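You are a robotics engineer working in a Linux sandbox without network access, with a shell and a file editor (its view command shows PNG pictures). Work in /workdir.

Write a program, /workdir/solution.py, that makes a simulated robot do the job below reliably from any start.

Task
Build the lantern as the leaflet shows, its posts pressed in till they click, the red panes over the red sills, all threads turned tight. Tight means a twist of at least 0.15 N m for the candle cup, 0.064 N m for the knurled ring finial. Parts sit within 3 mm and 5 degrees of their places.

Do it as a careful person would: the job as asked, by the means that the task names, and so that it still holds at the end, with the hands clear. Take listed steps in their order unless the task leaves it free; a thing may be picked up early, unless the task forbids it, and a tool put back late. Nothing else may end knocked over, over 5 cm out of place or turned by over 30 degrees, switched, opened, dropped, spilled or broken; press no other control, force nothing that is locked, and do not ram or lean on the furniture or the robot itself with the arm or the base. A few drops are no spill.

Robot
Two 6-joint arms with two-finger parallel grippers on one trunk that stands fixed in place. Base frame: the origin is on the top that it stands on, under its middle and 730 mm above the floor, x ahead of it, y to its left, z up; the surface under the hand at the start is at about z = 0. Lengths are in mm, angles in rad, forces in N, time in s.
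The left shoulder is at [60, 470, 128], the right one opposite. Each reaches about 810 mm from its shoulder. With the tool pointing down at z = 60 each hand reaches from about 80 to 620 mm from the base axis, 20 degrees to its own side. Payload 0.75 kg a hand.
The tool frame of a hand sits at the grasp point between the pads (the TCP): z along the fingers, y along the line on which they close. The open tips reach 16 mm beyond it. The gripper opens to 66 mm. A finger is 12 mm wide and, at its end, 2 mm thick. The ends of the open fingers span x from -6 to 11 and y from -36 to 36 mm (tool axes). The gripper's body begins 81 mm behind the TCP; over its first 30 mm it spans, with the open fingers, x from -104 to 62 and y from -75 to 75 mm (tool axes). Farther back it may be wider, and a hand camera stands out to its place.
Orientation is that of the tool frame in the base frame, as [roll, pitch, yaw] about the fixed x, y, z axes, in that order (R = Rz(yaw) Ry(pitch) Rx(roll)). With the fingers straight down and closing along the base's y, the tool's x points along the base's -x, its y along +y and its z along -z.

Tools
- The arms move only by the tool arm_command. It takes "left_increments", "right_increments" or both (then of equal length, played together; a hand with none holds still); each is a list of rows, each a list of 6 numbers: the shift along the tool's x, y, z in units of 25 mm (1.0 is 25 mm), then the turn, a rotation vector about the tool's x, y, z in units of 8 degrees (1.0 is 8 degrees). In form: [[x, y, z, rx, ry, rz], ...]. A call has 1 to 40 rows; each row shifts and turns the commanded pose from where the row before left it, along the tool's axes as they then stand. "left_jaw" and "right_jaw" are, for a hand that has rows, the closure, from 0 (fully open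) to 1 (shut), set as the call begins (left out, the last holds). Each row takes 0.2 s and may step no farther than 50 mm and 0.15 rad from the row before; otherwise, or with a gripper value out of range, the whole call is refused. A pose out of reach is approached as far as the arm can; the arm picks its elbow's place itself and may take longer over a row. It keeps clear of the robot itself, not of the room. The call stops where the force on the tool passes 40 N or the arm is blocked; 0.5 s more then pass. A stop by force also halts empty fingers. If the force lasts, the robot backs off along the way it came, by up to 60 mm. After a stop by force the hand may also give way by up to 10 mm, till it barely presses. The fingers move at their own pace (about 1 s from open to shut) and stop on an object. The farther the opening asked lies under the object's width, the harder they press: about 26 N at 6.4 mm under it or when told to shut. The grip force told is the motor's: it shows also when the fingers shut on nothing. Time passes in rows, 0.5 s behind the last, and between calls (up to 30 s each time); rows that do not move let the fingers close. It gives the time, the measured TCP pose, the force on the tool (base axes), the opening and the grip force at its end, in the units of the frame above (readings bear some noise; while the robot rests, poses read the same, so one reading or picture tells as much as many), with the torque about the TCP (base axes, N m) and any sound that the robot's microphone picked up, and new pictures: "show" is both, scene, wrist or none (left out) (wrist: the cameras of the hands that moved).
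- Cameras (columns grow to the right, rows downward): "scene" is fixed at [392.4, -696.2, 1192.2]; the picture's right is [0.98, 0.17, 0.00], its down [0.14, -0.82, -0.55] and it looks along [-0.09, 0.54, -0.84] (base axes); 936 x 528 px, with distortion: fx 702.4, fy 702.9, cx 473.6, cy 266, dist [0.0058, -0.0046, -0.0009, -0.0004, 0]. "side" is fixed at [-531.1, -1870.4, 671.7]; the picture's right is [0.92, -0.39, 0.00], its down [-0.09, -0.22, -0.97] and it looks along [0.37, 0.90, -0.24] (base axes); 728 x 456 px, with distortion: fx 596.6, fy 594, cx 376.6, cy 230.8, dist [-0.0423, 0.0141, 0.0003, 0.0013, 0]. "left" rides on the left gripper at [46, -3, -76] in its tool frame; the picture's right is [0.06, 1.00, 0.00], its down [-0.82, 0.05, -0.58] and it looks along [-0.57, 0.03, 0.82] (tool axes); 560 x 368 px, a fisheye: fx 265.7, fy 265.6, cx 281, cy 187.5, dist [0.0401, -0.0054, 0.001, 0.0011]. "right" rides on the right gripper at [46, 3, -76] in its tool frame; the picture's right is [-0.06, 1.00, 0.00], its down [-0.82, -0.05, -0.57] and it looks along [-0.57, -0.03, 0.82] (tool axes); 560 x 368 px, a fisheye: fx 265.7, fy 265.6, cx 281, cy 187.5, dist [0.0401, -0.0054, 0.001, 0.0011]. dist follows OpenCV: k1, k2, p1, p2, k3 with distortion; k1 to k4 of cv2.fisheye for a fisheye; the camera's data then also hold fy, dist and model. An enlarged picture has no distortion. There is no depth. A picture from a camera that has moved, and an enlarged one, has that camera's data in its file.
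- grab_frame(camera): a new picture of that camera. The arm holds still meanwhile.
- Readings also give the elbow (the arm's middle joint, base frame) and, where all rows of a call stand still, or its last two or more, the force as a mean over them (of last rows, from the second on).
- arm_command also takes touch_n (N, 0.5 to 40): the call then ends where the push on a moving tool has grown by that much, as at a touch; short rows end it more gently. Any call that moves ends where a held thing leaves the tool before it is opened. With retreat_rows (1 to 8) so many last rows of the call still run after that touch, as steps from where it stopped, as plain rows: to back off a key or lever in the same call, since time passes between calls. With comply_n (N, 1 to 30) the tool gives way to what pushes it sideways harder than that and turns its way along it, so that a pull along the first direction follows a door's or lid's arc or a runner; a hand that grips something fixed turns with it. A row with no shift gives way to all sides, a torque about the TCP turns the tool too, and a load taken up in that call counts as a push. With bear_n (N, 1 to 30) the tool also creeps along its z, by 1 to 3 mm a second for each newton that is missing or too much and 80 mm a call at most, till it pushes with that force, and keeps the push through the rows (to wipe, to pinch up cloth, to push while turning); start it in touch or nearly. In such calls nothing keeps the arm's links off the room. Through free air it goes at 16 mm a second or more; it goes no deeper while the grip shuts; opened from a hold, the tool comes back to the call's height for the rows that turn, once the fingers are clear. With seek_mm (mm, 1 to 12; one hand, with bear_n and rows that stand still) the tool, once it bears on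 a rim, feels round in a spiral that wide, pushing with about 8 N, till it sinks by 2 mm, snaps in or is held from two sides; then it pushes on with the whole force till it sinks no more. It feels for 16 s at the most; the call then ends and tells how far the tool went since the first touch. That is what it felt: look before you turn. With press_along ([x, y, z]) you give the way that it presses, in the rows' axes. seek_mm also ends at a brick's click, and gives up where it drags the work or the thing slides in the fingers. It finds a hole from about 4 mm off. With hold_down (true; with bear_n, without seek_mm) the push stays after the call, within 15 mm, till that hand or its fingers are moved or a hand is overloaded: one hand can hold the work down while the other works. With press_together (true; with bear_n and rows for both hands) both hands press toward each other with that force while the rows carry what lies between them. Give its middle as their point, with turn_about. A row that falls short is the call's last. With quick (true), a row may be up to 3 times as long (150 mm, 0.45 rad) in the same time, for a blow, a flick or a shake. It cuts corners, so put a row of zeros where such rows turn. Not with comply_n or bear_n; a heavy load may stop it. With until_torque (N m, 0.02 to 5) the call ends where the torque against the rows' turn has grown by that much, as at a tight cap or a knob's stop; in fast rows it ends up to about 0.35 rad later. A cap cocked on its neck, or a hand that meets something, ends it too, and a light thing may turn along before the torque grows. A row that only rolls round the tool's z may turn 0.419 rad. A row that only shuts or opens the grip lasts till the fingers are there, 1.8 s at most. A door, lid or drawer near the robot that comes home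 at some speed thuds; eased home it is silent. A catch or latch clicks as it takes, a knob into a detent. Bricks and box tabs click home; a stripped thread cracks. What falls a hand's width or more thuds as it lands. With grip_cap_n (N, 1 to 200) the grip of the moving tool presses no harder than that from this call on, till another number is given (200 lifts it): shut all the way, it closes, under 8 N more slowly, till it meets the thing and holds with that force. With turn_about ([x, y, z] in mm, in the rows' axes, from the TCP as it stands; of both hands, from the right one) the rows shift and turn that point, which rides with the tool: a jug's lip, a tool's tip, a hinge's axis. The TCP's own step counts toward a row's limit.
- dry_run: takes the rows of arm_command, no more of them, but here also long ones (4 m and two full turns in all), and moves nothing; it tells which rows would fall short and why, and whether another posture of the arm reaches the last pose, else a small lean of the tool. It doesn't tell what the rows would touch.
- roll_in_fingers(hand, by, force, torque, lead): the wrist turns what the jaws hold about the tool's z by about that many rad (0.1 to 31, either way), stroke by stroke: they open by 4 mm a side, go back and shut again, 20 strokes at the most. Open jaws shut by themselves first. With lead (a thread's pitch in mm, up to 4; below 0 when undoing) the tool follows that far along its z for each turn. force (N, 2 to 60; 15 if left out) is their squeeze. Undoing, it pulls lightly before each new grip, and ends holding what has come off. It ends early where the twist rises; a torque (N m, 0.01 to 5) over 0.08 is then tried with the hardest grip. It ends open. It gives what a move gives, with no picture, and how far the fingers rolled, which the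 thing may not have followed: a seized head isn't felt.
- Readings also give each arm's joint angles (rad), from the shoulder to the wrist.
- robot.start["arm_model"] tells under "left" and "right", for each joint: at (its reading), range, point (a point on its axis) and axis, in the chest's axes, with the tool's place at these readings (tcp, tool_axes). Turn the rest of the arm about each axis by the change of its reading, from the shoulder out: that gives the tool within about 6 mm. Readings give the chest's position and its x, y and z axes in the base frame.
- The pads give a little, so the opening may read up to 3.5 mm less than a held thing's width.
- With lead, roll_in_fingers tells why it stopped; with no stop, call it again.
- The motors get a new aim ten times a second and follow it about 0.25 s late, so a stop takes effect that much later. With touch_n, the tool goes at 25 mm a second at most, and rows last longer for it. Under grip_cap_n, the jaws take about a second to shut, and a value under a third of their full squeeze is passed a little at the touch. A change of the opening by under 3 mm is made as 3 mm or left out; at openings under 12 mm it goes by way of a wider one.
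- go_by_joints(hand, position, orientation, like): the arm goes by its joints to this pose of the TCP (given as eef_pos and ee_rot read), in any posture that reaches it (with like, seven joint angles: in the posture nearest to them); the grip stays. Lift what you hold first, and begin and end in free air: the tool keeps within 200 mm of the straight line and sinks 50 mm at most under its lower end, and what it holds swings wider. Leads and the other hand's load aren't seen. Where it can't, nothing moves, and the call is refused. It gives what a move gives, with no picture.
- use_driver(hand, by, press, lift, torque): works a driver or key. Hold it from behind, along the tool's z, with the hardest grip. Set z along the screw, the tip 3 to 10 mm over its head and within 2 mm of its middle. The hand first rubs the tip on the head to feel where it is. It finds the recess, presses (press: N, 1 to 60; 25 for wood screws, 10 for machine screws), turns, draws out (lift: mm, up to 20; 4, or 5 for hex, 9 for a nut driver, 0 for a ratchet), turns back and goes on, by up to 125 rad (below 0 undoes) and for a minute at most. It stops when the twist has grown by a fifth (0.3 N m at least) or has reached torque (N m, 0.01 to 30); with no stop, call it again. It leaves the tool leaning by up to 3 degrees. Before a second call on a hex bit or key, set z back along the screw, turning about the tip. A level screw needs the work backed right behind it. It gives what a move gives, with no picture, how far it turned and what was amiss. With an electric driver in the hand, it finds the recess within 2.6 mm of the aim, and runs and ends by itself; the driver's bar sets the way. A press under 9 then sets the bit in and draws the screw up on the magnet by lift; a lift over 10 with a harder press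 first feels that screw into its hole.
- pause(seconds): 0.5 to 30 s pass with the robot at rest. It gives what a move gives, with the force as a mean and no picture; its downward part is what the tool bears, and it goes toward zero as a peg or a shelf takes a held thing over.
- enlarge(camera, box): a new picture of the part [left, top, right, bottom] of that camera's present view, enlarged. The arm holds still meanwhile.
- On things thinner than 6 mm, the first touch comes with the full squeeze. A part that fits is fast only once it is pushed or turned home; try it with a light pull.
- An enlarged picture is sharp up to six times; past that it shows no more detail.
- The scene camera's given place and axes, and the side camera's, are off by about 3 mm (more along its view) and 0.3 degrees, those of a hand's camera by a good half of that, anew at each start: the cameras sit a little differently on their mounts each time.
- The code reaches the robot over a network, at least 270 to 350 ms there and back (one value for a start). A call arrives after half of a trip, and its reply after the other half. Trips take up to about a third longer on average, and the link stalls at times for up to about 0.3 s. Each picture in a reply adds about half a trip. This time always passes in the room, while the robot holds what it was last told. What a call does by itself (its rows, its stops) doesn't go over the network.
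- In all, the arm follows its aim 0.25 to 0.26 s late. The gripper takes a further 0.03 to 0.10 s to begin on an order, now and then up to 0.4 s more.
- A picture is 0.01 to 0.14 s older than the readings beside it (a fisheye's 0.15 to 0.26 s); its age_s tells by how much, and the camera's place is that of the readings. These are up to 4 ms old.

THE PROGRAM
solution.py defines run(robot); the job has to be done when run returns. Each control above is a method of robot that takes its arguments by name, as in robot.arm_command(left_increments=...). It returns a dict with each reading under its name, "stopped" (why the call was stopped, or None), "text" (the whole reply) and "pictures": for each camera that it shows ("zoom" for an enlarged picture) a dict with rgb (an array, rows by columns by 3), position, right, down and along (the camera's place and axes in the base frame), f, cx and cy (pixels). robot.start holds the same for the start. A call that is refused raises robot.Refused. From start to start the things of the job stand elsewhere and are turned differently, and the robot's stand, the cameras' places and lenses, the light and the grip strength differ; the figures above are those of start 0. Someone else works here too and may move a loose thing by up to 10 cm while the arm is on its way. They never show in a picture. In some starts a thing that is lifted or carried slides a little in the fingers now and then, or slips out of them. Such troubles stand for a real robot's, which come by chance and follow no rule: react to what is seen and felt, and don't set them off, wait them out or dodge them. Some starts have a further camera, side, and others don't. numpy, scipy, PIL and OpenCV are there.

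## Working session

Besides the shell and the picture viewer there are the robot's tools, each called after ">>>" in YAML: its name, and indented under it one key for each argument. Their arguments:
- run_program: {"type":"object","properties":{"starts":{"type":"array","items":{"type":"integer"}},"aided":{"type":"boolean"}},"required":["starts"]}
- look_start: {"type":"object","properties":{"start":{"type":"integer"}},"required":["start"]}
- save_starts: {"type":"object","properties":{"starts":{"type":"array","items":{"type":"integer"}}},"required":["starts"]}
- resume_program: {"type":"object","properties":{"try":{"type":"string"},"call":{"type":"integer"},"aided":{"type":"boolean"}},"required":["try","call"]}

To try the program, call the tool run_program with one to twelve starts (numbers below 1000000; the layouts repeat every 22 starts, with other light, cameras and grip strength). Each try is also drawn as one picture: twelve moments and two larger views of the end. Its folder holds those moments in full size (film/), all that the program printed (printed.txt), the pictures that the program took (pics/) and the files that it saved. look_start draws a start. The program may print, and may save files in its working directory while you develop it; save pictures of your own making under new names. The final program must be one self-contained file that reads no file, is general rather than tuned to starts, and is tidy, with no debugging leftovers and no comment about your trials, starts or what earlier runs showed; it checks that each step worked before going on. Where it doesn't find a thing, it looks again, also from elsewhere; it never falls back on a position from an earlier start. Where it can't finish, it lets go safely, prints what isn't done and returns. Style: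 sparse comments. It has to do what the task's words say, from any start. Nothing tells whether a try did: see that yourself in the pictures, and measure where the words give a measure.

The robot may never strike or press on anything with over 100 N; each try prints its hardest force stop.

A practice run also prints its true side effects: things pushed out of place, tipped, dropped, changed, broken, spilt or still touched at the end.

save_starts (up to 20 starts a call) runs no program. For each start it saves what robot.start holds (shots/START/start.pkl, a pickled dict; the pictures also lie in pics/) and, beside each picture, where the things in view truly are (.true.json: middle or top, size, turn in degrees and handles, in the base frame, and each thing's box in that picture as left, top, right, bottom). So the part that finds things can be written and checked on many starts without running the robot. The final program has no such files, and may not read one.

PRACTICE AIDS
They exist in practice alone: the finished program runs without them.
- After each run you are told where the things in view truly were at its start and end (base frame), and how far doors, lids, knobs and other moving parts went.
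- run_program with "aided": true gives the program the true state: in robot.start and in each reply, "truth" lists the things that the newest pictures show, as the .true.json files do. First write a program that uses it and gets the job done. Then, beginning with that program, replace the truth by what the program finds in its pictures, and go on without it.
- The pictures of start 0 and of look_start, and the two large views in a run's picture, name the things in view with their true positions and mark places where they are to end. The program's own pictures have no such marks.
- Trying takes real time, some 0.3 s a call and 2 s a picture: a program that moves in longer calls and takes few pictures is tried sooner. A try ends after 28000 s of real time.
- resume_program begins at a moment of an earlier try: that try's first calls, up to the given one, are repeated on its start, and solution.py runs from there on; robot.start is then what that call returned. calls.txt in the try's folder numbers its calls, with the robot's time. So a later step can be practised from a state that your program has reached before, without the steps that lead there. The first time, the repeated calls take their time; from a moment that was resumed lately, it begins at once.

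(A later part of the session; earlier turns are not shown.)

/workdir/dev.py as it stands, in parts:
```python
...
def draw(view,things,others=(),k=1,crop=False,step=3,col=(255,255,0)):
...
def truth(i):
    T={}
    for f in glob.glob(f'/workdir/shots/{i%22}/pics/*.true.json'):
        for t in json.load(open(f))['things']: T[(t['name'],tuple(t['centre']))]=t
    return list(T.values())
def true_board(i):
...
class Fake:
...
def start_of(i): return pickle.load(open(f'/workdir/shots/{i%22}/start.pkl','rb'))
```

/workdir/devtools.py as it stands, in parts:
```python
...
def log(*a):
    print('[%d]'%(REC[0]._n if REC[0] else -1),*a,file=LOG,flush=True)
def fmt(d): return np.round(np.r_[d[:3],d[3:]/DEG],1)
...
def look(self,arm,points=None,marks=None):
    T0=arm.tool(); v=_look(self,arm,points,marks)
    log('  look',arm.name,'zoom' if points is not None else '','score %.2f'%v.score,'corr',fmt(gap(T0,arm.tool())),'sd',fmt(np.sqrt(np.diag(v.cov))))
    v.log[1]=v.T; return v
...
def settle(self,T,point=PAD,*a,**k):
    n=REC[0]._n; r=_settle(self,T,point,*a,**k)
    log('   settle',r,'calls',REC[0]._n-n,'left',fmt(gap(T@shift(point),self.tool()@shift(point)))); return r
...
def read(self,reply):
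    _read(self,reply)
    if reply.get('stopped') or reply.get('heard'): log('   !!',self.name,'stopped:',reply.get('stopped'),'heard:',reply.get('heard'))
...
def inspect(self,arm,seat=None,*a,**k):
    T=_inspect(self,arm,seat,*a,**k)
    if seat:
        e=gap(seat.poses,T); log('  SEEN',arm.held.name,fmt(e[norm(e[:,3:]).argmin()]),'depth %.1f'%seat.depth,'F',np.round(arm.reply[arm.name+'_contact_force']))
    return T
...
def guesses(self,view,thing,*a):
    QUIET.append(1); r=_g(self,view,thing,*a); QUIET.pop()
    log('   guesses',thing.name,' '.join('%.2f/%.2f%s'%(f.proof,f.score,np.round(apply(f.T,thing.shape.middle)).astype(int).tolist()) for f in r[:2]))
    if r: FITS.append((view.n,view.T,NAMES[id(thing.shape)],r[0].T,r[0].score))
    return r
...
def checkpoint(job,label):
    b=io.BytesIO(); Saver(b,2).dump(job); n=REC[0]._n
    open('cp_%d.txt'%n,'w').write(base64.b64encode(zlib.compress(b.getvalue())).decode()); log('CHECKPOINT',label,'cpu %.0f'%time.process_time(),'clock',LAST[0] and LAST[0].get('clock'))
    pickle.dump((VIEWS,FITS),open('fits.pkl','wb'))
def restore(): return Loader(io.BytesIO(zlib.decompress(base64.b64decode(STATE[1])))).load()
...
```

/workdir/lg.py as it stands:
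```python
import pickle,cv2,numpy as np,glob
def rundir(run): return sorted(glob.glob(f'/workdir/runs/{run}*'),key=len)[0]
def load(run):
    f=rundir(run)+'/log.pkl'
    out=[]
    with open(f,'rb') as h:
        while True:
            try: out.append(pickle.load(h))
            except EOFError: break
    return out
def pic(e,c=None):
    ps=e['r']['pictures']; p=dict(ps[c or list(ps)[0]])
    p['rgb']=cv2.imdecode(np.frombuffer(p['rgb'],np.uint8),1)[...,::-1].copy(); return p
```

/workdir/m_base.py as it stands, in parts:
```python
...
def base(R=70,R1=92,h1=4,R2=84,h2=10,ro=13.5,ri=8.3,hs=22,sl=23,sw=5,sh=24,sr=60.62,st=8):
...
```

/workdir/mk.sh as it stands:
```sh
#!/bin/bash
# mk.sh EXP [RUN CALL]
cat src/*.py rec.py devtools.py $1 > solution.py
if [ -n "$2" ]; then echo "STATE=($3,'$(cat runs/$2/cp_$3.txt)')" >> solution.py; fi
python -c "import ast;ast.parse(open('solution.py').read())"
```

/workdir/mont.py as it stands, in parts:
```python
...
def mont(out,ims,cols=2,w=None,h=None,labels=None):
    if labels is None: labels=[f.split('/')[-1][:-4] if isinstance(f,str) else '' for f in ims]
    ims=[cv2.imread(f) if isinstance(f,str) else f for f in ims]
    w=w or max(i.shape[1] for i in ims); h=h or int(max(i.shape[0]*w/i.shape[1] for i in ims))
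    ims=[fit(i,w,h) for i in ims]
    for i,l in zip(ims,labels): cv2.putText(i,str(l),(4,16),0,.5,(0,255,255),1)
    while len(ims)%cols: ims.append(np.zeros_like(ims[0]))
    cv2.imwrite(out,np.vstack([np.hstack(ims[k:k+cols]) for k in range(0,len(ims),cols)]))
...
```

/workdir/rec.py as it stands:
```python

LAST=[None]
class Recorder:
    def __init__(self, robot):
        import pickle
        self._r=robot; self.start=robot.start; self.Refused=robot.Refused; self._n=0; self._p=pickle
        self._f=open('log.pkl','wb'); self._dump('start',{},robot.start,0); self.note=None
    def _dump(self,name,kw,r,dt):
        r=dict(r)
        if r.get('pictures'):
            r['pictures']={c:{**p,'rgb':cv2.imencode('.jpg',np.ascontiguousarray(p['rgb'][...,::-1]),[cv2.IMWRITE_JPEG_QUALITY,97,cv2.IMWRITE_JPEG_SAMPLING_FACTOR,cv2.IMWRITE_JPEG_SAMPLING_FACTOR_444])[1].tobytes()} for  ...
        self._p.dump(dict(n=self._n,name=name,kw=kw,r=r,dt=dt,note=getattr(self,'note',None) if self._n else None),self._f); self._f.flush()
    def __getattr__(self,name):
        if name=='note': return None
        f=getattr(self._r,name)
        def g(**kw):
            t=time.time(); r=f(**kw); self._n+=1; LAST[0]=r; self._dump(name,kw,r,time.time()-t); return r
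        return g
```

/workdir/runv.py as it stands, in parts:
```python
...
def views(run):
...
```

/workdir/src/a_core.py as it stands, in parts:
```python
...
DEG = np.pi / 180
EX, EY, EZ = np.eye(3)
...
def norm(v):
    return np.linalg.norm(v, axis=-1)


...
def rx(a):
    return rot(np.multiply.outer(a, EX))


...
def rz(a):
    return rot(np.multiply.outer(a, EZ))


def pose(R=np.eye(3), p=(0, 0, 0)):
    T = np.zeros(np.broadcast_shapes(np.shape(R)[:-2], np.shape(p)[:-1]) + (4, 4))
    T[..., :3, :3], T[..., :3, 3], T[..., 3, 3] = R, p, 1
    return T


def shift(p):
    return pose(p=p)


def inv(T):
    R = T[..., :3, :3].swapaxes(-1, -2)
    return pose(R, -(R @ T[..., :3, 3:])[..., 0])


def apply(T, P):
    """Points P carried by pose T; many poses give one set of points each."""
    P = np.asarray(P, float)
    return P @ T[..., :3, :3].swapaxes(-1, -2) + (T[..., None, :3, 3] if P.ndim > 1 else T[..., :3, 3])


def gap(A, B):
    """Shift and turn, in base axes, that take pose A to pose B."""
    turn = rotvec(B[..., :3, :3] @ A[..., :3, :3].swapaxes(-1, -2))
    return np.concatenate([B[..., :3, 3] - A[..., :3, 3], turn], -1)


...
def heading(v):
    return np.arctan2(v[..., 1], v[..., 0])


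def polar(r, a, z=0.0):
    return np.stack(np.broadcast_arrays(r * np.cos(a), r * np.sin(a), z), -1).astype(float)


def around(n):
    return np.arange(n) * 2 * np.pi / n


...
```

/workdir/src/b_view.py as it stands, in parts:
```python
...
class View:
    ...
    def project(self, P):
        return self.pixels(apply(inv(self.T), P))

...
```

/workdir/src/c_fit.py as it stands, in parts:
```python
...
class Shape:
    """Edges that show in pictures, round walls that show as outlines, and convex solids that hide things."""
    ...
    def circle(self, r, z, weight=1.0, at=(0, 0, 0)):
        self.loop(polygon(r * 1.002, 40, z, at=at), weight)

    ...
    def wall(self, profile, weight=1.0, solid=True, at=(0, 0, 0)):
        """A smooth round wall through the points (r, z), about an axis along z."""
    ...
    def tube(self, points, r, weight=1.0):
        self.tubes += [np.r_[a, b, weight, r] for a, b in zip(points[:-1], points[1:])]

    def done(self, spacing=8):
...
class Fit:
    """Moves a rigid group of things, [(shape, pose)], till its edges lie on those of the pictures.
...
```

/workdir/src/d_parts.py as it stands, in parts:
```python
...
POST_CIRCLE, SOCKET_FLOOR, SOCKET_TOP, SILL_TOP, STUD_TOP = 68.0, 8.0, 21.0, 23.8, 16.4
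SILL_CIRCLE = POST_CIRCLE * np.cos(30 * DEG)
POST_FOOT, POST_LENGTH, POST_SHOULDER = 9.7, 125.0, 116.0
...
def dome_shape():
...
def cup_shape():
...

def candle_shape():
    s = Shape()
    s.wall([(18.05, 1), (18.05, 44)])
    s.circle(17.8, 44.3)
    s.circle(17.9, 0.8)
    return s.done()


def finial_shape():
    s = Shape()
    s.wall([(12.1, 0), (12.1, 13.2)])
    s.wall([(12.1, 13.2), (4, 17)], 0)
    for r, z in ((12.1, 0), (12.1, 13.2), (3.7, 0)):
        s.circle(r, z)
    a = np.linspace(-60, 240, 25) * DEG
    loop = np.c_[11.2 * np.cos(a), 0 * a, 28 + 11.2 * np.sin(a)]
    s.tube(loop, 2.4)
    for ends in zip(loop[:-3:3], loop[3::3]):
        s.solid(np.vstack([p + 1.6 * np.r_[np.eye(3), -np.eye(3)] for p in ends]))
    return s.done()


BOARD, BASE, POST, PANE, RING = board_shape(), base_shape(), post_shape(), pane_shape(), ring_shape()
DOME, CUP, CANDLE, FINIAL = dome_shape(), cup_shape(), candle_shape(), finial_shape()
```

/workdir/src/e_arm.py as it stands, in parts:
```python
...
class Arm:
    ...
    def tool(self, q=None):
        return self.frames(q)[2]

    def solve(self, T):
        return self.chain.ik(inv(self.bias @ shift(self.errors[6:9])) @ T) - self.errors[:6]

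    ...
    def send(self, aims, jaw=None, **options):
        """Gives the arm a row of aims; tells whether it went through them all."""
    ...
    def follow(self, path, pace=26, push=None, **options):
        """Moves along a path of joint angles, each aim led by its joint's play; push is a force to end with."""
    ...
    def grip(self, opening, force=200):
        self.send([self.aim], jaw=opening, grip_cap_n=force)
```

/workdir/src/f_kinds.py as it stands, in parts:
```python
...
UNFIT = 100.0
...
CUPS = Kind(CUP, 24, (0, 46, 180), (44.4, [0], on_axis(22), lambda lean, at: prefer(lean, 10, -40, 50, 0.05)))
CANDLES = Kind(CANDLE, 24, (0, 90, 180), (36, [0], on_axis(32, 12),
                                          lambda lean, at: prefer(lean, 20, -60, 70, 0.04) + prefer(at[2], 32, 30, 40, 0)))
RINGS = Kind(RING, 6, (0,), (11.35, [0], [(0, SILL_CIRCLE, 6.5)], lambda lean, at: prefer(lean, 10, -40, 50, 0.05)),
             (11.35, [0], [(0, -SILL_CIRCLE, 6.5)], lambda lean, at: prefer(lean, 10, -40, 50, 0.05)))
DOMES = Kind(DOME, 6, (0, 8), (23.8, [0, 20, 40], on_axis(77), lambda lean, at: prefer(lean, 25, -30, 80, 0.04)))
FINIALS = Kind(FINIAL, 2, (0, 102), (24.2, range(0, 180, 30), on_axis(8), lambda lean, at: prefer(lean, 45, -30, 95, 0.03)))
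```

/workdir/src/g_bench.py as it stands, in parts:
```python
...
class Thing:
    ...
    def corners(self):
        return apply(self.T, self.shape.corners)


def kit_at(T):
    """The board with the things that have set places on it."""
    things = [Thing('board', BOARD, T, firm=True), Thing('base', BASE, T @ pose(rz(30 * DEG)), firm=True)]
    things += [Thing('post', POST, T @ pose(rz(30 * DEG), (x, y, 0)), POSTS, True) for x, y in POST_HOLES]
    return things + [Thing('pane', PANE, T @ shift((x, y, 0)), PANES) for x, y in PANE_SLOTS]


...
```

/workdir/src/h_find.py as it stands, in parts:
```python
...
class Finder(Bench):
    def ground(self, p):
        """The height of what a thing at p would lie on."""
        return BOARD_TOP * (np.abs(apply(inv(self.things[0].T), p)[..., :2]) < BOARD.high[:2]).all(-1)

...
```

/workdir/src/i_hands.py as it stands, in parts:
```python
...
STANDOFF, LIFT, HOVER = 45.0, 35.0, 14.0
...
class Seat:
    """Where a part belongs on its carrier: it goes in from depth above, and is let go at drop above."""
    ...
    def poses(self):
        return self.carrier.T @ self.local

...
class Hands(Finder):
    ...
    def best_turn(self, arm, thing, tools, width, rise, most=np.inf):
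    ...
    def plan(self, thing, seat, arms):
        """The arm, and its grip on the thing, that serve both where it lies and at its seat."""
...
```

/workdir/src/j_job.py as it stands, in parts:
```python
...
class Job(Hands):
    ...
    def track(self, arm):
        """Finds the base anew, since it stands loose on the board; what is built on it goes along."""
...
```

```bash
cd /workdir && grep -v "look\|fit " runs/014_start10/log.txt | cut -c1-170
```

```text
[2] > vantage left   
[2] > travel left 
[4]    guesses dome 0.59/0.72[465, 523, 52] 0.59/0.71[465, 523, 52]
[5]    guesses dome 0.65/0.72[463, 523, 59] 0.49/0.63[466, 524, 52]
[5]    guesses cup 0.41/0.56[414, 89, 30] 0.40/0.62[416, 88, 28]
[6]    guesses cup 0.34/0.50[416, 86, 29] 0.31/0.51[416, 86, 28]
[7]    guesses cup 0.37/0.44[544, 98, 17] 0.32/0.41[544, 102, 18]
[7] > vantage left   
[7] > travel left 
[9]    guesses cup 0.51/0.66[230, 449, 29] 0.51/0.65[229, 449, 28]
[10]    guesses cup 0.90/0.92[231, 449, 29] 0.69/0.75[223, 451, 32]
[11] > plan cup  
[11] grip [ 1.25  2.17 33.  ] 0.0
[11] > take cup left  
[11] > travel left 
[17]    settle True calls 1 left [ 0.1 -0.   0.1  0.2  0.1  0.2]
[20] > bring left 
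[20] > travel left 
[21] > vantage right     
[21] > travel right 
[22] > line_up left   
[24]   SEEN cup [-1.5  3.4 19.7 -4.5  0.3  1. ] depth 8.4 F [-3.  5. -1.]
[26]    settle True calls 1 left [ 0.5 -0.3  4.8 -0.  -0.7 -0.4]
[28]   SEEN cup [ 0.6  0.1 12.9  0.1 -0.7  0.8] depth 8.4 F [-4.  4. -0.]
[28] CHECKPOINT over stud cpu 23 clock None
[31]   SEEN cup [ 0.4  0.7  7.4  0.3 -0.5  1. ] depth 8.4 F [0. 0. 2.]
[31] q [-0.89  0.78  1.08  0.04  1.34  0.38]
[32] TURN 0 a -0.5 lag6 8 tq [-0.23, -0.49, 0.03] F [-2.1, 1.0, 4.2] w 41.6
[33] TURN 0 a -1.0 lag6 8 tq [0.09, 0.24, 0.05] F [5.7, -6.9, 1.5] w 41.6
[34] TURN 0 a -1.5 lag6 10 tq [-0.09, 0.12, 0.05] F [3.5, -5.4, 0.3] w 41.6
[36]   SEEN cup [-0.6  0.2  4.7  0.8  0.4  3.9] depth 8.4 F [ 4. -5.  0.]
[39] BASE [ 0.3 -0.1  0.   0.   0.  -0.4]
[42]    settle True calls 2 left [ 0.1  0.3 -0.1  0.1  0.2  0.1]
[43] CHECKPOINT stroke cpu 25 clock 97.7
[44] TURN 1 a 1.0 lag6 13 tq [0.03, -0.11, 0.04] F [-4.2, 4.7, 0.9] w 42.4
[45] TURN 1 a -0.3 lag6 7 tq [0.05, -0.08, 0.05] F [-3.1, 3.5, 0.9] w 41.9
[46] TURN 1 a -1.5 lag6 9 tq [0.14, 0.13, 0.07] F [4.1, -5.6, 0.2] w 41.9
[48]   SEEN cup [-0.7  0.2  4.1  0.7  0.5  3.9] depth 8.4 F [ 4. -6.  0.]
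[51] BASE [ 0.5 -0.2  0.   0.   0.  -0.5]
[52]    settle True calls 0 left [ 0.6  0.6 -0.5  0.1 -0.1 -0.1]
[53] CHECKPOINT stroke cpu 26 clock 123.3
[54] TURN 2 a 1.0 lag6 6 tq [0.16, 0.04, 0.02] F [-1.2, 2.3, 1.2] w 42.9
[55] TURN 2 a -0.3 lag6 8 tq [-0.12, -0.05, 0.05] F [-3.6, 4.9, 1.8] w 42.6
[56] TURN 2 a -1.5 lag6 9 tq [0.13, 0.12, 0.06] F [5.9, -6.9, -0.3] w 42.1
[58]   SEEN cup [-0.6  0.2  3.5  0.7  0.4  4.6] depth 8.4 F [ 6. -7. -0.]
[61] BASE [ 0.9 -0.3  0.   0.   0.  -0.6]
[63]    settle True calls 1 left [-0.8  0.4 -1.4  0.4  0.1 -0.1]
[64] CHECKPOINT stroke cpu 27 clock 150.2
[65] TURN 3 a 1.0 lag6 10 tq [0.28, 0.08, 0.04] F [-2.1, 2.5, 0.9] w 42.9
[66] TURN 3 a -0.3 lag6 5 tq [-0.13, -0.12, 0.05] F [-4.3, 4.1, 0.9] w 42.1
[67] TURN 3 a -1.5 lag6 10 tq [0.03, 0.12, 0.04] F [2.3, -4.6, 0.4] w 42.1
[69]   SEEN cup [-0.7  0.2  2.9  0.7  0.5  5.1] depth 8.4 F [ 2. -5.  0.]
[72] BASE [ 1.4 -0.3  0.   0.   0.  -0.6]
[74]    settle True calls 1 left [ 0.9  0.6 -0.5 -0.2  0.1 -0.1]
[75] CHECKPOINT stroke cpu 28 clock 178.0
[76] TURN 4 a 1.0 lag6 8 tq [0.1, 0.04, 0.06] F [-3.1, 3.2, 3.2] w 42.4
[77] TURN 4 a -0.3 lag6 6 tq [-0.1, -0.03, 0.07] F [-2.2, 0.6, 2.8] w 42.1
[78] TURN 4 a -1.5 lag6 12 tq [-0.22, -0.04, 0.07] F [2.3, -4.9, -1.1] w 41.9
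[80]   SEEN cup [-0.6  0.2  2.3  0.8  0.5  4.2] depth 8.4 F [ 2. -5. -1.]
[83] BASE [ 1.5 -0.1  0.   0.   0.  -0.7]
[85]    settle True calls 1 left [ 0.1  0.2  0.2 -0.2  0.2 -0.3]
[86] CHECKPOINT stroke cpu 29 clock 205.8
[87] TURN 5 a 1.0 lag6 10 tq [-0.01, -0.11, 0.04] F [-4.5, 6.2, 0.7] w 42.1
[88] TURN 5 a -0.3 lag6 7 tq [-0.07, -0.01, 0.06] F [-4.7, 3.0, 4.2] w 42.1
[89] TURN 5 a -1.5 lag6 9 tq [0.09, 0.07, -0.02] F [2.1, -4.9, -0.2] w 42.1
[91]   SEEN cup [-0.6  0.3  1.6  0.8  0.5  4.1] depth 8.4 F [ 2. -5. -0.]
[94] BASE [ 2.2 -0.6  0.   0.   0.  -0.6]
[96]    settle True calls 1 left [-0.1 -0.5  0.7 -0.4  0.   0.1]
[97] CHECKPOINT stroke cpu 30 clock 233.0
[98] TURN 6 a 1.0 lag6 7 tq [-0.03, -0.05, 0.0] F [-5.1, 7.0, 2.7] w 42.9
[99] TURN 6 a -0.3 lag6 10 tq [0.04, 0.11, 0.06] F [-2.4, 1.6, 6.1] w 42.1
[100] TURN 6 a -1.5 lag6 7 tq [-0.05, 0.02, 0.08] F [5.2, -7.4, -0.8] w 42.1
[102]   SEEN cup [-0.6  0.4  1.   0.8  0.5  4.1] depth 8.4 F [ 5. -7. -1.]
[105] BASE [ 3.  -0.9  0.   0.   0.  -0.8]
[107]    settle True calls 1 left [-0.6  0.7 -1.   0.2  0.1  0.2]
[108] CHECKPOINT stroke cpu 31 clock 260.0
[108] cpu 31.081408509
```

```bash
cd /workdir && cat > exp11.py <<'E'

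def body(robot):
    j=restore(); L,R=j.arms; cup=j.things[-1]; arm=L
    seat=Seat(j.base,pose(rz(around(24)),EZ*SOCKET_FLOOR),STUD_TOP-SOCKET_FLOOR,[j.base],24)
    C=arm.tool()@arm.hold; G=inv(arm.hold); B=j.base.T
    def path(a,b,dz=0): return arm.solve(np.array([shift(EZ*dz)@C@pose(rz(x))@G for x in np.linspace(a,b,int(abs(a-b)/0.1)+2)[1:]]))
    hi,lo=0,-3.8; a=0
    for k,(force,n,span) in enumerate(((8,3,3.8),(8,9,3.8),(4,4,1),(8,4,1),(14,4,1),(26,4,1))):
        if k: arm.grip(0,force)
        for b in np.linspace(a,-span,n+1)[1:]:
            arm.follow(path(a,b,-2.5),pace=35); a=b
            t0=arm.reply['left_torque'][2]; arm.send([arm.aim]*4)
            log('TURN',k,'a %.1f'%a,'lag6 %.0f'%((arm.aim-arm.q)[5]*1e3),'tq',t0,arm.reply['left_torque'][2],'F',arm.reply['left_contact_force'],'w',arm.opening,arm.reply['left_grasp_force'])
        arm.held=cup; arm.hold=inv(G); T=j.inspect(arm,seat); cup.T=T; arm.held=None
        arm.grip(56); C[2,3]=T[2,3]
        arm.follow(path(a,hi),pace=40); a=hi
        j.track(R); log('BASE',fmt(gap(B,j.base.T))); C[:2,3]=j.base.T[:2,3]
        j.look(arm,marks=[j.base]); arm.settle(C@pose(rz(a))@G,within=(1,1.5,1.5*DEG),tries=3)
        checkpoint(j,'open')
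E
./mk.sh exp11.py 014_start10 108
```

```text
(no output)
```

>>> resume_program:
  try: "014_start10"
  call: 108

```text
start 10: the program ran to its end; ended at 457 s after 102 calls; force stops 0; side effects: none; picture: runs/015_start10/film.png
truly, at the start (base frame, mm): red glass pane middle [278.0, -115.0, 60.0], turned -89.0 degrees; brass flower panel middle [281.0, -205.0, 60.0], turned -89.0 degrees; red glass pane middle [353.0, -113.0, 60.0], turned -89.0 degrees; brass flower panel middle [355.0, -203.0, 60.0], turned -89.0 degrees; red glass pane middle [428.0, -111.0, 60.0], turned -89.0 degrees; brass flower panel middle [430.0, -201.0, 60.0], turned -89.0 degrees; pillar candle middle [266.0, -320.0, 33.0], turned 81.0 degrees; crown ring middle [439.0, 267.0, 15.0], turned -89.0 degrees; lantern dome middle [461.0, 520.0, 54.0], turned 7.0 degrees; fluted post middle [246.0, 250.0, 73.0], turned -89.0 degrees; fluted post middle [245.0, 310.0, 73.0], turned -89.0 degrees; fluted post middle [244.0, 370.0, 73.0], turned -89.0 degrees; fluted post middle [311.0, 251.0, 73.0], turned -89.0 degrees; fluted post middle [310.0, 311.0, 73.0], turned -89.0 degrees; fluted post middle [309.0, 371.0, 73.0], turned -89.0 degrees; candle cup middle [228.0, 446.0, 25.0], turned -9.0 degrees
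truly, at the end (base frame, mm): red glass pane middle [278.0, -115.0, 60.0], turned -89.0 degrees; brass flower panel middle [280.0, -205.0, 60.0], turned -89.0 degrees; red glass pane middle [353.0, -113.0, 60.0], turned -89.0 degrees; brass flower panel middle [355.0, -203.0, 60.0], turned -89.0 degrees; red glass pane middle [428.0, -111.0, 60.0], turned -89.0 degrees; brass flower panel middle [430.0, -201.0, 60.0], turned -89.0 degrees; pillar candle middle [266.0, -320.0, 33.0], turned 81.0 degrees; crown ring middle [439.0, 267.0, 15.0], turned -89.0 degrees; lantern dome middle [461.0, 521.0, 54.0], turned 7.0 degrees; fluted post middle [247.0, 250.0, 73.0], turned -89.0 degrees; fluted post middle [245.0, 310.0, 73.0], turned -89.0 degrees; fluted post middle [244.0, 370.0, 73.0], turned -89.0 degrees; fluted post middle [312.0, 251.0, 73.0], turned -89.0 degrees; fluted post middle [310.0, 311.0, 73.0], turned -89.0 degrees; fluted post middle [309.0, 371.0, 73.0], turned -89.0 degrees; candle cup middle [369.0, 87.0, 34.0], turned -163.0 degrees
```

```bash
cd /workdir && grep -v "look\|fit " runs/015_start10/log.txt | cut -c1-150
```

```text
[110] TURN 0 a -1.3 lag6 6 tq -0.02 0.01 F [-4.3, 5.9, 1.1] w 42.1 7.5
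[112] TURN 0 a -2.5 lag6 22 tq 0.2 0.16 F [0.3, -0.9, 0.9] w 43.2 8.9
[114] TURN 0 a -3.8 lag6 14 tq 0.08 0.08 F [2.0, -2.3, -0.7] w 42.6 7.0
[116]   SEEN cup [-0.6  0.1  0.9  0.7  0.5  3.6] depth 8.4 F [ 2. -2. -1.]
[119] BASE [ 0.4 -0.1  0.   0.   0.  -0.5]
[120]    settle True calls 0 left [ 0.   0.9  1.3 -0.  -0.2 -0.8]
[120] CHECKPOINT open cpu 2 clock None
[123] TURN 1 a -0.4 lag6 14 tq 0.19 0.21 F [-4.5, 5.8, 3.0] w 43.2 9.1
[125] TURN 1 a -0.8 lag6 21 tq 0.18 0.17 F [-3.3, 5.3, 1.3] w 42.4 6.3
[127] TURN 1 a -1.3 lag6 11 tq 0.11 0.12 F [-2.9, 6.4, 0.1] w 42.1 5.9
[129] TURN 1 a -1.7 lag6 15 tq 0.1 0.12 F [-3.6, 4.3, 0.0] w 42.9 7.7
[131] TURN 1 a -2.1 lag6 17 tq 0.2 0.2 F [-0.1, -0.8, -1.6] w 43.4 8.8
[133] TURN 1 a -2.5 lag6 18 tq 0.22 0.16 F [0.9, -3.5, -1.5] w 43.2 7.6
[135] TURN 1 a -3.0 lag6 19 tq 0.26 0.18 F [1.9, -4.8, -0.5] w 42.4 5.6
[137] TURN 1 a -3.4 lag6 8 tq 0.06 0.05 F [2.5, -5.2, -2.0] w 42.1 5.8
[139] TURN 1 a -3.8 lag6 12 tq 0.13 0.08 F [3.1, -5.3, -0.1] w 43.2 8.1
[141]   SEEN cup [-0.6  0.2  0.8  0.7  0.4  6.5] depth 8.4 F [ 3. -5. -0.]
[144] BASE [ 1.8 -0.1 -0.   0.   0.  -1.8]
[147]    settle True calls 2 left [-0.   0.4 -0.4 -0.2  0.  -0.4]
[147] CHECKPOINT open cpu 3 clock 345.9
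[150] TURN 2 a -0.2 lag6 11 tq -0.02 0.03 F [-3.7, 4.5, 1.0] w 42.4 2.3
[152] TURN 2 a -0.5 lag6 12 tq 0.11 0.1 F [-4.0, 5.6, 2.1] w 43.4 5.4
[154] TURN 2 a -0.8 lag6 8 tq 0.03 0.0 F [-5.5, 6.9, 1.2] w 42.6 3.0
[156] TURN 2 a -1.0 lag6 12 tq 0.1 0.12 F [-2.5, 4.1, -0.4] w 43.4 4.8
[158]   SEEN cup [ 0.6 -0.   1.3  0.3 -1.7  1.8] depth 8.4 F [-2.  4. -0.]
[161] BASE [ 1.2 -0.1 -0.   0.   0.  -2.3]
[162]    settle True calls 0 left [ 0.8  0.1  0.6 -0.1 -0.1 -1. ]
[162] CHECKPOINT open cpu 4 clock None
[165] TURN 3 a -0.2 lag6 14 tq 0.07 0.06 F [-1.8, 2.2, 2.7] w 42.4 6.5
[167] TURN 3 a -0.5 lag6 22 tq 0.27 0.21 F [-1.7, 2.6, 1.3] w 43.2 8.8
[169] TURN 3 a -0.8 lag6 14 tq 0.08 0.06 F [-4.2, 6.1, 2.4] w 42.6 6.7
[171] TURN 3 a -1.0 lag6 18 tq 0.21 0.19 F [-3.0, 3.6, 0.7] w 43.2 8.0
[173]   SEEN cup [ 0.6 -0.   1.4  0.3 -1.9  2.9] depth 8.4 F [-3.  4.  1.]
[176] BASE [ 1.   0.3 -0.   0.   0.  -2.6]
[178]    settle True calls 1 left [ 0.1 -0.  -0.2 -0.3 -0.1 -0.3]
[178] CHECKPOINT open cpu 4 clock 401.2
[181] TURN 4 a -0.2 lag6 12 tq 0.17 0.15 F [-4.2, 4.2, 1.2] w 42.4 11.8
[183] TURN 4 a -0.5 lag6 29 tq 0.3 0.28 F [-2.3, 3.9, 2.9] w 42.9 14.5
[185] TURN 4 a -0.8 lag6 14 tq 0.09 0.08 F [-0.7, 1.9, 3.0] w 42.4 12.8
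[187] TURN 4 a -1.0 lag6 28 tq 0.31 0.28 F [0.0, 0.5, 0.2] w 42.9 14.2
[189]   SEEN cup [ 0.6  0.1  1.2  0.3 -1.7  4.1] depth 8.4 F [0. 0. 0.]
[192] BASE [ 0.7  0.5  0.   0.   0.  -3.4]
[195]    settle True calls 2 left [-0.3  0.  -0.4  0.3 -0.4 -0. ]
[195] CHECKPOINT open cpu 5 clock 431.6
[198] TURN 5 a -0.2 lag6 26 tq 0.28 0.19 F [-3.9, 3.9, 4.5] w 42.1 21.8
[200] TURN 5 a -0.5 lag6 31 tq 0.42 0.43 F [-5.8, 5.9, 4.3] w 42.6 23.7
[202] TURN 5 a -0.8 lag6 16 tq 0.12 0.11 F [-2.3, 5.3, 3.9] w 42.1 22.1
[204] TURN 5 a -1.0 lag6 41 tq 0.53 0.48 F [-4.4, 5.8, 0.4] w 41.9 20.5
[206]   SEEN cup [-0.3 -2.   4.2  0.1 -1.8  4.6] depth 8.4 F [-4.  6.  0.]
[209] BASE [ 0.7  0.3  0.   0.   0.  -6.8]
[210]    settle True calls 0 left [-0.3  0.7 -0.8  0.5  0.  -0.4]
[210] CHECKPOINT open cpu 6 clock None
[210] cpu 6.260865
```

```bash
cd /workdir && export OMP_NUM_THREADS=1 OPENBLAS_NUM_THREADS=1 && cat > t4.py <<'E'
from dev import *
from runv import views
ims=[]
for i,n in ((1,24),(2,19),(6,21),(11,19),(11,22),(16,19)):
    v=views('013_start%d'%i)[n]; j=Job(Fake(start_of(i))); j.things=v.things; c=np.array([t for t in truth(i) if t['name'].endswith('candle')][0]['centre'])
    f=j.guesses(v,Thing('c',CANDLE,None,CANDLES),[c],30)[0]; im=draw(v,[(CANDLE,f.T)],step=9,col=(0,255,0))
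    for z in (-10,-5,50,55):
        p=v.project(apply(f.T,[3,0,z])); cv2.circle(im,tuple(p.astype(int)),2,(255,0,0),-1)
    ims.append(im)
mont('v/a.png',ims,3,450)
E
python t4.py
```

```text
(no output)
```

View /workdir/v/a.png

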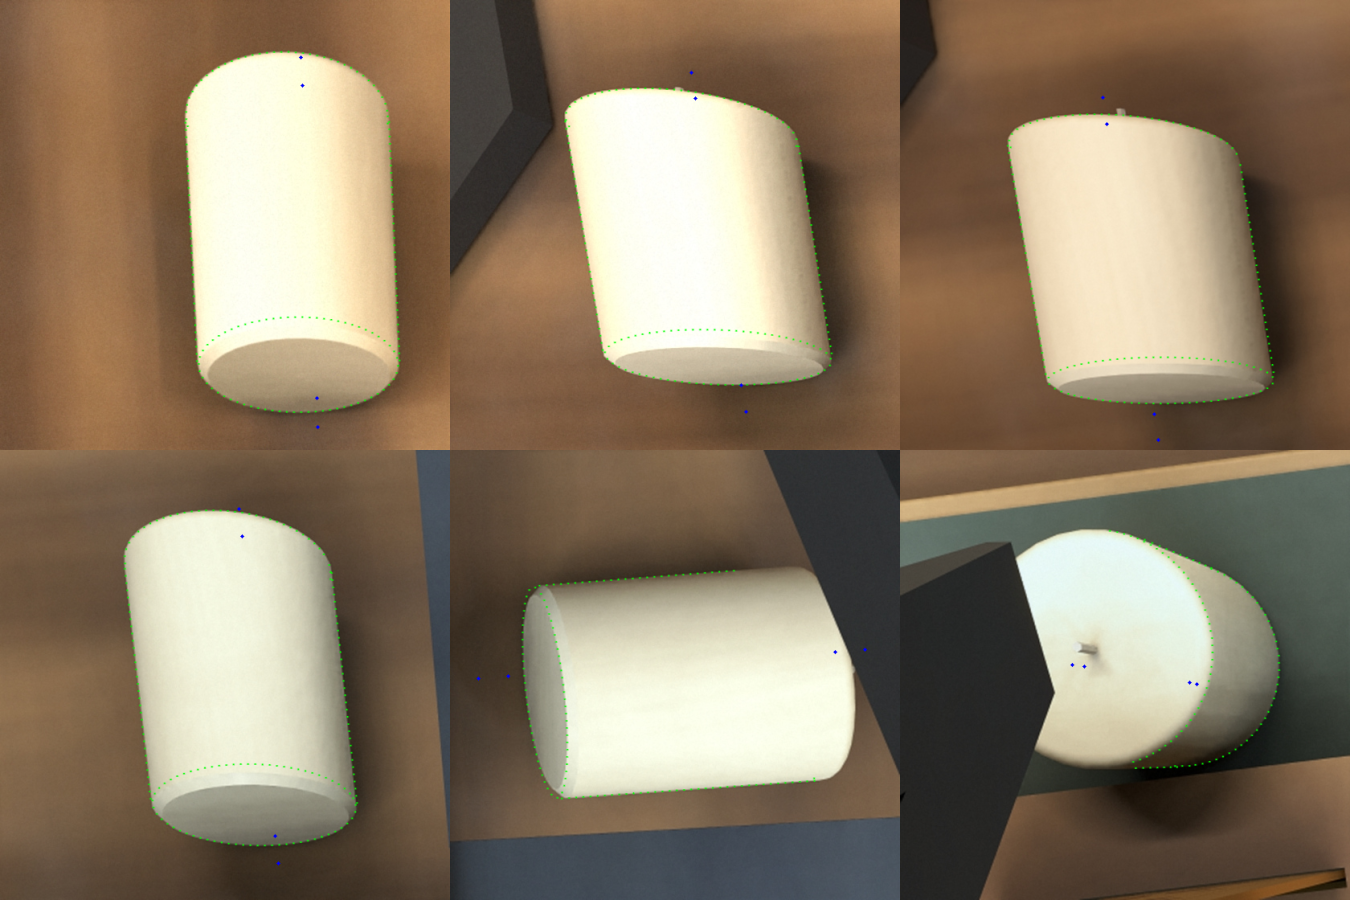

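```bash
cd /workdir && export OMP_NUM_THREADS=1 OPENBLAS_NUM_THREADS=1 && python - <<'E'
s=open('src/d_parts.py').read()
a=s.index('def candle_shape'); b=s.index('def finial_shape')
s=s[:a]+'''def candle_shape(body=1.0):
    s = Shape()
    s.wall([(18, 2), (18, 44.5)], body)
    s.wall([(16, 0), (18, 2)], 0)
    s.wall([(18, 44.5), (16.5, 45.7)], 0)
    for r, z, weight in ((17.8, 45, 1), (18, 2, 0.5), (16, 0, 0.7)):
        s.circle(r, z, weight * body)
    s.tube([EZ * 46.5, EZ * 52], 0.7, 1 - body)
    return s.done()


'''+s[b:]
s=s.replace("DOME, CUP, CANDLE, FINIAL = dome_shape(), cup_shape(), candle_shape(), finial_shape()","DOME, CUP, CANDLE, WICK, FINIAL = dome_shape(), cup_shape(), candle_shape(), candle_shape(0), finial_shape()")
open('src/d_parts.py','w').write(s)
E
cat > t4.py <<'E'
from dev import *
from runv import views
for i in (0,1,2,3,6,7,9,11,14,16):
  V=views('013_start%d'%i); j=Job(Fake(start_of(i))); tr=[t for t in truth(i) if t['name'].endswith('candle')][0]; c=np.array(tr['centre']); s='%d tilt %s:'%(i,tr.get('tilt'))
  for n,v in V.items():
    if not v.zoom or norm(v.project(c)-280)>40: continue
    j.things=v.things; fs=j.guesses(v,Thing('c',CANDLE,None,CANDLES),[c],30)
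    if not fs or fs[0].proof<.4: continue
    f=fs[0]; s+=' | %d %.2f'%(n,f.proof)
    for T in (f.T,f.T@pose(rx(np.pi),EZ*45.7)):
        g=Fit([v],[(CANDLE,T)],shift(apply(T,CANDLE.middle)),(1,1,1,.03,.03,.03),search=False)
        w=Fit([v],[(WICK,g.T)],shift(apply(g.T,EZ*48)),(.6,.6,.6,.05,.05,.05),search=False,reach=6)
        s+=' [%s %.2f w%.2f n%d]'%(np.round(T[:3,2]).astype(int),g.score,w.score,w.count)
  print(s)
E
python t4.py
```

```text
0 tilt 0: | 15 0.69 [[0 0 1] 0.78 w0.78 n10] [[ 0  0 -1] 0.65 w0.00 n0] | 21 0.74 [[0 0 1] 0.84 w0.71 n3] [[ 0  0 -1] 0.55 w0.00 n0]
1 tilt 90: | 21 0.62 [[ 0 -1  0] 0.77 w0.00 n0] [[0 1 0] 0.74 w0.00 n0] | 24 0.70 [[ 0 -1  0] 0.83 w0.00 n0] [[0 1 0] 0.69 w0.19 n16]
2 tilt 90: | 16 0.61 [[1 0 0] 0.91 w0.21 n10] [[-1  0  0] 0.85 w0.00 n0] | 19 0.69 [[-1  0  0] 0.84 w1.00 n2] [[1 0 0] 0.65 w0.24 n14] | 22 0.57 [[-1  0  0] 0.80 w0.00 n0] [[1 0 0] 0.80 w0.25 n16]
3 tilt 0: | 21 0.77 [[0 0 1] 0.87 w1.00 n11] [[ 0  0 -1] 0.64 w0.00 n0]
6 tilt 90: | 21 0.72 [[-1  0  0] 0.85 w1.00 n4] [[1 0 0] 0.69 w0.20 n15] | 24 0.51 [[-1  0  0] 0.73 w0.95 n9] [[1 0 0] 0.70 w0.10 n16]
7 tilt 0: | 18 0.59 [[0 0 1] 0.82 w1.00 n16] [[ 0  0 -1] 0.70 w0.00 n0] | 21 0.73 [[0 0 1] 0.83 w0.92 n6] [[ 0  0 -1] 0.60 w0.00 n0]
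9 tilt 0: | 16 0.75 [[0 0 1] 0.88 w0.99 n10] [[ 0  0 -1] 0.76 w0.00 n0] | 22 0.72 [[0 0 1] 0.85 w1.00 n6] [[ 0  0 -1] 0.60 w0.00 n0]
11 tilt 90: | 16 0.51 [[1 0 0] 0.93 w0.26 n11] [[-1  0  0] 0.73 w0.00 n0] | 19 0.70 [[-1  0  0] 0.84 w0.00 n0] [[1 0 0] 0.69 w0.17 n15] | 22 0.58 [[-1  0  0] 0.83 w0.00 n0] [[1 0 0] 0.73 w0.14 n16]
14 tilt 0: | 21 0.71 [[0 0 1] 0.84 w1.00 n14] [[ 0  0 -1] 0.65 w0.00 n0] | 24 0.73 [[0 0 1] 0.82 w0.67 n5] [[ 0  0 -1] 0.58 w0.00 n0]
16 tilt 0: | 19 0.70 [[0 0 1] 0.84 w0.00 n0] [[ 0  0 -1] 0.71 w0.00 n0] | 22 0.71 [[0 0 1] 0.86 w1.00 n6] [[ 0  0 -1] 0.59 w0.00 n0]
```

```bash
cd /workdir && export OMP_NUM_THREADS=1 OPENBLAS_NUM_THREADS=1 && cat > t7.py <<'E'
from dev import *
def state(i):
    j=Job(Fake(start_of(i))); B=true_board(i); j.things=kit_at(B); j.board,j.base=j.things[:2]; th=truth(i); rng=np.random.default_rng(i); d={}
    for name,kind in (('dome',DOMES),('ring',RINGS),('candle',CANDLES),('cup',CUPS),('finial',FINIALS)):
        tr=[t for t in th if t['name'].endswith(name)]
        if tr: t=tr[0]; c=np.array(t['centre']); R=rz(t['yaw']*DEG if name!='candle' else rng.uniform(0,7))@rx(t.get('tilt',0)*DEG)
        else: c=apply(B,[rng.uniform(-220,-110),rng.uniform(-140,120),12]); R=rz(rng.uniform(0,7))@rx(103*DEG)
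        if name=='ring': R=B[:3,:3]@rz(30*DEG)
        T=pose(R,c-R@kind.shape.middle); T[2,3]=max(j.ground(c),3*(name=='dome'))-(kind.shape.corners@R[2]).min()
        d[name]=Thing(name,kind.shape,T,kind); j.things.append(d[name])
    return j,d
if __name__=='__main__':
  for i in map(int,sys.argv[1:]):
    j,d=state(i); s='%2d'%i; t0=time.time(); base=j.base
    def go(t,local,depth,drop=0):
        global s
        seat=Seat(base,local,depth,[],20,drop); p=j.plan(t,seat,j.arms)
        s+=' %s:'%t.name[:3]+('NONE' if p is None else '%s%d%s'%(p[0].name[0],np.arccos(-p[1][2,2])/DEG,'e' if p[2]==58 else ''))
        t.T=seat.poses[0]
    go(d['cup'],pose(rz(around(24)),EZ*8.8),7.6); go(d['candle'],pose(rz(around(24)),EZ*23),16)
    for k,t in zip((5,4,0,3,1,2),j.things[2:8]): t.T=base.T@pose(np.eye(3),polar(68,k*60*DEG,POST_FOOT))
    panes=j.things[8:14]
    for a,t in zip((60,300,180,0,120,240),panes):
        s+=' %d'%a; go(t,pose(rz((a-30)*DEG+around(2)),polar(SILL_CIRCLE,(a-30)*DEG,SILL_TOP)),111,28)
    go(d['ring'],pose(rz(around(6)),EZ*125.7),9); go(d['dome'],pose(rz(around(6)),EZ*127.7),7); go(d['finial'],pose(rz(around(24)),EZ*212.7),8)
    print(s,'%.0fs'%(time.time()-t0),flush=True)
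E
python t7.py 0 1 2 3 4 5 6 7 8 9 10 > o1.txt & python t7.py 11 12 13 14 15 16 17 18 19 20 21 > o2.txt; wait; cat o1.txt o2.txt
```

```text
 0 cup:l19 can:r30 60 pan:l40 300 pan:r40 180 pan:l20 0 pan:r59 120 pan:l50 240 pan:l50 rin:l0 dom:l20 fin:l90 2s
 1 cup:l0 can:r50 60 pan:r40e 300 pan:r20 180 pan:r20 0 pan:r40 120 pan:r40 240 pan:r59 rin:l0 dom:l20 fin:r70 3s
 2 cup:l9 can:r59 60 pan:l50 300 pan:r29 180 pan:l29 0 pan:r50 120 pan:r50 240 pan:l50 rin:l0 dom:l20 fin:l90 2s
 3 cup:l9 can:r9 60 pan:r29e 300 pan:r20 180 pan:r20 0 pan:r29 120 pan:r40 240 pan:r20 rin:l0 dom:l29 fin:l59 3s
 4 cup:l9 can:r70 60 pan:l59 300 pan:r29 180 pan:l29 0 pan:r40 120 pan:r50 240 pan:l50 rin:l0 dom:l20 fin:l80 2s
 5 cup:l9 can:r20 60 pan:NONE 300 pan:r29 180 pan:r29 0 pan:r50 120 pan:r50 240 pan:l59 rin:l0 dom:l20 fin:NONE 2s
 6 cup:l30 can:r50 60 pan:r40e 300 pan:r20 180 pan:r20 0 pan:r40 120 pan:r40 240 pan:l59 rin:l0 dom:l20 fin:r80 2s
 7 cup:l30 can:r20 60 pan:l59 300 pan:r29 180 pan:l29 0 pan:r50 120 pan:r50 240 pan:l50 rin:l0 dom:l20 fin:NONE 2s
 8 cup:l0 can:r49 60 pan:l50 300 pan:r29 180 pan:l29 0 pan:r59 120 pan:r50 240 pan:l50 rin:l0 dom:l20 fin:l70 3s
 9 cup:l19 can:r20 60 pan:l50 300 pan:r29 180 pan:l29 0 pan:r59 120 pan:r50 240 pan:l50 rin:l0 dom:l20 fin:NONE 2s
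10 cup:l9 can:r20 60 pan:l40 300 pan:r29 180 pan:l29 0 pan:r59 120 pan:l59 240 pan:l50 rin:l0 dom:l20 fin:NONE 2s
11 cup:l39 can:r59 60 pan:l50 300 pan:r20 180 pan:r20 0 pan:r29 120 pan:r40 240 pan:r39 rin:l0 dom:l20 fin:NONE 2s
12 cup:l9 can:r9 60 pan:l40 300 pan:r20 180 pan:l29 0 pan:r40 120 pan:r50 240 pan:l50 rin:l0 dom:l20 fin:NONE 2s
13 cup:l0 can:r20 60 pan:l50 300 pan:r29 180 pan:l29 0 pan:r50 120 pan:l59 240 pan:l50 rin:l0 dom:l20 fin:NONE 2s
14 cup:l39 can:r9 60 pan:r29e 300 pan:r20 180 pan:r20 0 pan:r29 120 pan:r29 240 pan:r39 rin:l0 dom:l20 fin:NONE 3s
15 cup:l19 can:r59 60 pan:l50 300 pan:r29 180 pan:l29 0 pan:r50 120 pan:r50 240 pan:l59 rin:l0 dom:l20 fin:NONE 2s
16 cup:l0 can:r20 60 pan:l40 300 pan:r29 180 pan:l29 0 pan:r50 120 pan:r50 240 pan:l50 rin:l0 dom:l20 fin:NONE 2s
17 cup:l0 can:r59 60 pan:l50 300 pan:r29 180 pan:r29 0 pan:r50 120 pan:r50 240 pan:l59 rin:l0 dom:l20 fin:l70 2s
18 cup:l9 can:r20 60 pan:r40e 300 pan:r20 180 pan:r20 0 pan:r40 120 pan:r40 240 pan:r39 rin:l0 dom:l20 fin:NONE 2s
19 cup:l9 can:r20 60 pan:l50 300 pan:r29 180 pan:l29 0 pan:r50 120 pan:r50 240 pan:l50 rin:l0 dom:l20 fin:NONE 2s
20 cup:l20 can:r20 60 pan:l59 300 pan:r29 180 pan:r29 0 pan:r50 120 pan:r50 240 pan:l59 rin:l0 dom:l20 fin:NONE 2s
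21 cup:l0 can:r20 60 pan:r40e 300 pan:r29 180 pan:r29 0 pan:r40 120 pan:r50 240 pan:l59 rin:l0 dom:l20 fin:l80 2s
```

```bash
cd /workdir && export OMP_NUM_THREADS=1 OPENBLAS_NUM_THREADS=1 && cat > t8.py <<'E'
from t7 import *
print(sorted({(int(round(heading(G[:3,1])/DEG-90)%360),int(round(np.arctan2(-G[2,0],-G[2,2])/DEG))) for G,w,c in FINIALS.grips if c<UNFIT and abs(G[1,1])<.01})[:40])
for i in (5,7,9,10,12):
    j,d=state(i); base=j.base; t=d['finial']
    for k,p in enumerate(j.things[2:8]): p.T=base.T@pose(np.eye(3),polar(68,k*60*DEG,POST_FOOT))
    for k,p in enumerate(j.things[8:14]): p.T=base.T@pose(rz((k*60+30)*DEG),polar(SILL_CIRCLE,(k*60+30)*DEG,SILL_TOP))
    d['ring'].T=base.T@shift(EZ*125.7); d['dome'].T=base.T@shift(EZ*127.7); d['cup'].T=d['candle'].T=base.T
    seat=Seat(base,pose(rz(around(24)),EZ*212.7),8,[],20)
    print(i,apply(inv(j.board.T),t.centre).round(),'axis',round(heading(t.T[:3,2])/DEG))
    for arm in j.arms:
        s=''
        for G,w,c in FINIALS.grips:
            if c<UNFIT and abs(G[1,1])<.01:
                a=j.best_turn(arm,t,t.T@FINIALS.turns@G,w,LIFT)[0]; b=j.best_turn(arm,t,seat.poses@G,w,22)[0]
                s+=' %d:%.0f/%.0f'%(round(np.arctan2(-G[2,0],-G[2,2])/DEG),a,b)
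        print('  ',arm.name,s)
E
python t8.py
```

```text
[(90, -30), (90, -20), (90, -10), (90, 0), (90, 10), (90, 20), (90, 30), (90, 40), (90, 50), (90, 60), (90, 70), (90, 80), (90, 90)]
5 [-131.   -6.   10.] axis 25
   left  -30:inf/3 -20:inf/3 -10:inf/inf 0:inf/inf 10:inf/inf 20:inf/1 30:inf/1 40:inf/1 50:inf/1 60:inf/2 70:inf/3 80:inf/3 90:inf/4
   right  -30:inf/7 -20:inf/inf -10:inf/inf 0:inf/inf 10:inf/inf 20:inf/inf 30:inf/3 40:inf/1 50:inf/1 60:inf/2 70:inf/3 80:inf/3 90:inf/4
7 [-121.   62.   10.] axis 0
   left  -30:inf/2 -20:inf/3 -10:inf/6 0:inf/inf 10:inf/3 20:inf/1 30:inf/1 40:inf/1 50:inf/1 60:inf/2 70:inf/3 80:inf/3 90:inf/4
   right  -30:inf/6 -20:inf/inf -10:inf/inf 0:inf/inf 10:inf/inf 20:inf/inf 30:inf/2 40:inf/1 50:inf/1 60:inf/2 70:inf/3 80:inf/3 90:inf/4
9 [-188.   17.   -0.] axis -138
   left  -30:inf/2 -20:inf/3 -10:inf/4 0:inf/inf 10:inf/1 20:inf/1 30:inf/1 40:inf/1 50:inf/1 60:inf/2 70:inf/3 80:inf/3 90:inf/4
   right  -30:inf/inf -20:inf/inf -10:inf/inf 0:inf/inf 10:inf/inf 20:inf/inf 30:inf/inf 40:inf/1 50:inf/1 60:inf/2 70:inf/3 80:inf/3 90:inf/4
10 [-197.   75.   -0.] axis -30
   left  -30:inf/2 -20:inf/2 -10:inf/3 0:inf/inf 10:inf/1 20:inf/1 30:inf/1 40:inf/1 50:inf/1 60:inf/2 70:inf/3 80:inf/3 90:inf/4
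   right  -30:inf/inf -20:inf/inf -10:inf/inf 0:inf/inf 10:inf/inf 20:inf/inf 30:inf/inf 40:inf/1 50:inf/1 60:inf/2 70:inf/3 80:inf/3 90:inf/4
12 [-116.  -91.   10.] axis -18
   left  -30:inf/2 -20:inf/2 -10:inf/3 0:inf/inf 10:inf/1 20:inf/1 30:inf/1 40:inf/1 50:inf/1 60:inf/2 70:inf/3 80:inf/3 90:inf/4
   right  -30:inf/3 -20:inf/inf -10:inf/inf 0:inf/inf 10:inf/inf 20:inf/inf 30:inf/1 40:inf/1 50:inf/1 60:inf/2 70:inf/3 80:inf/3 90:inf/4
```

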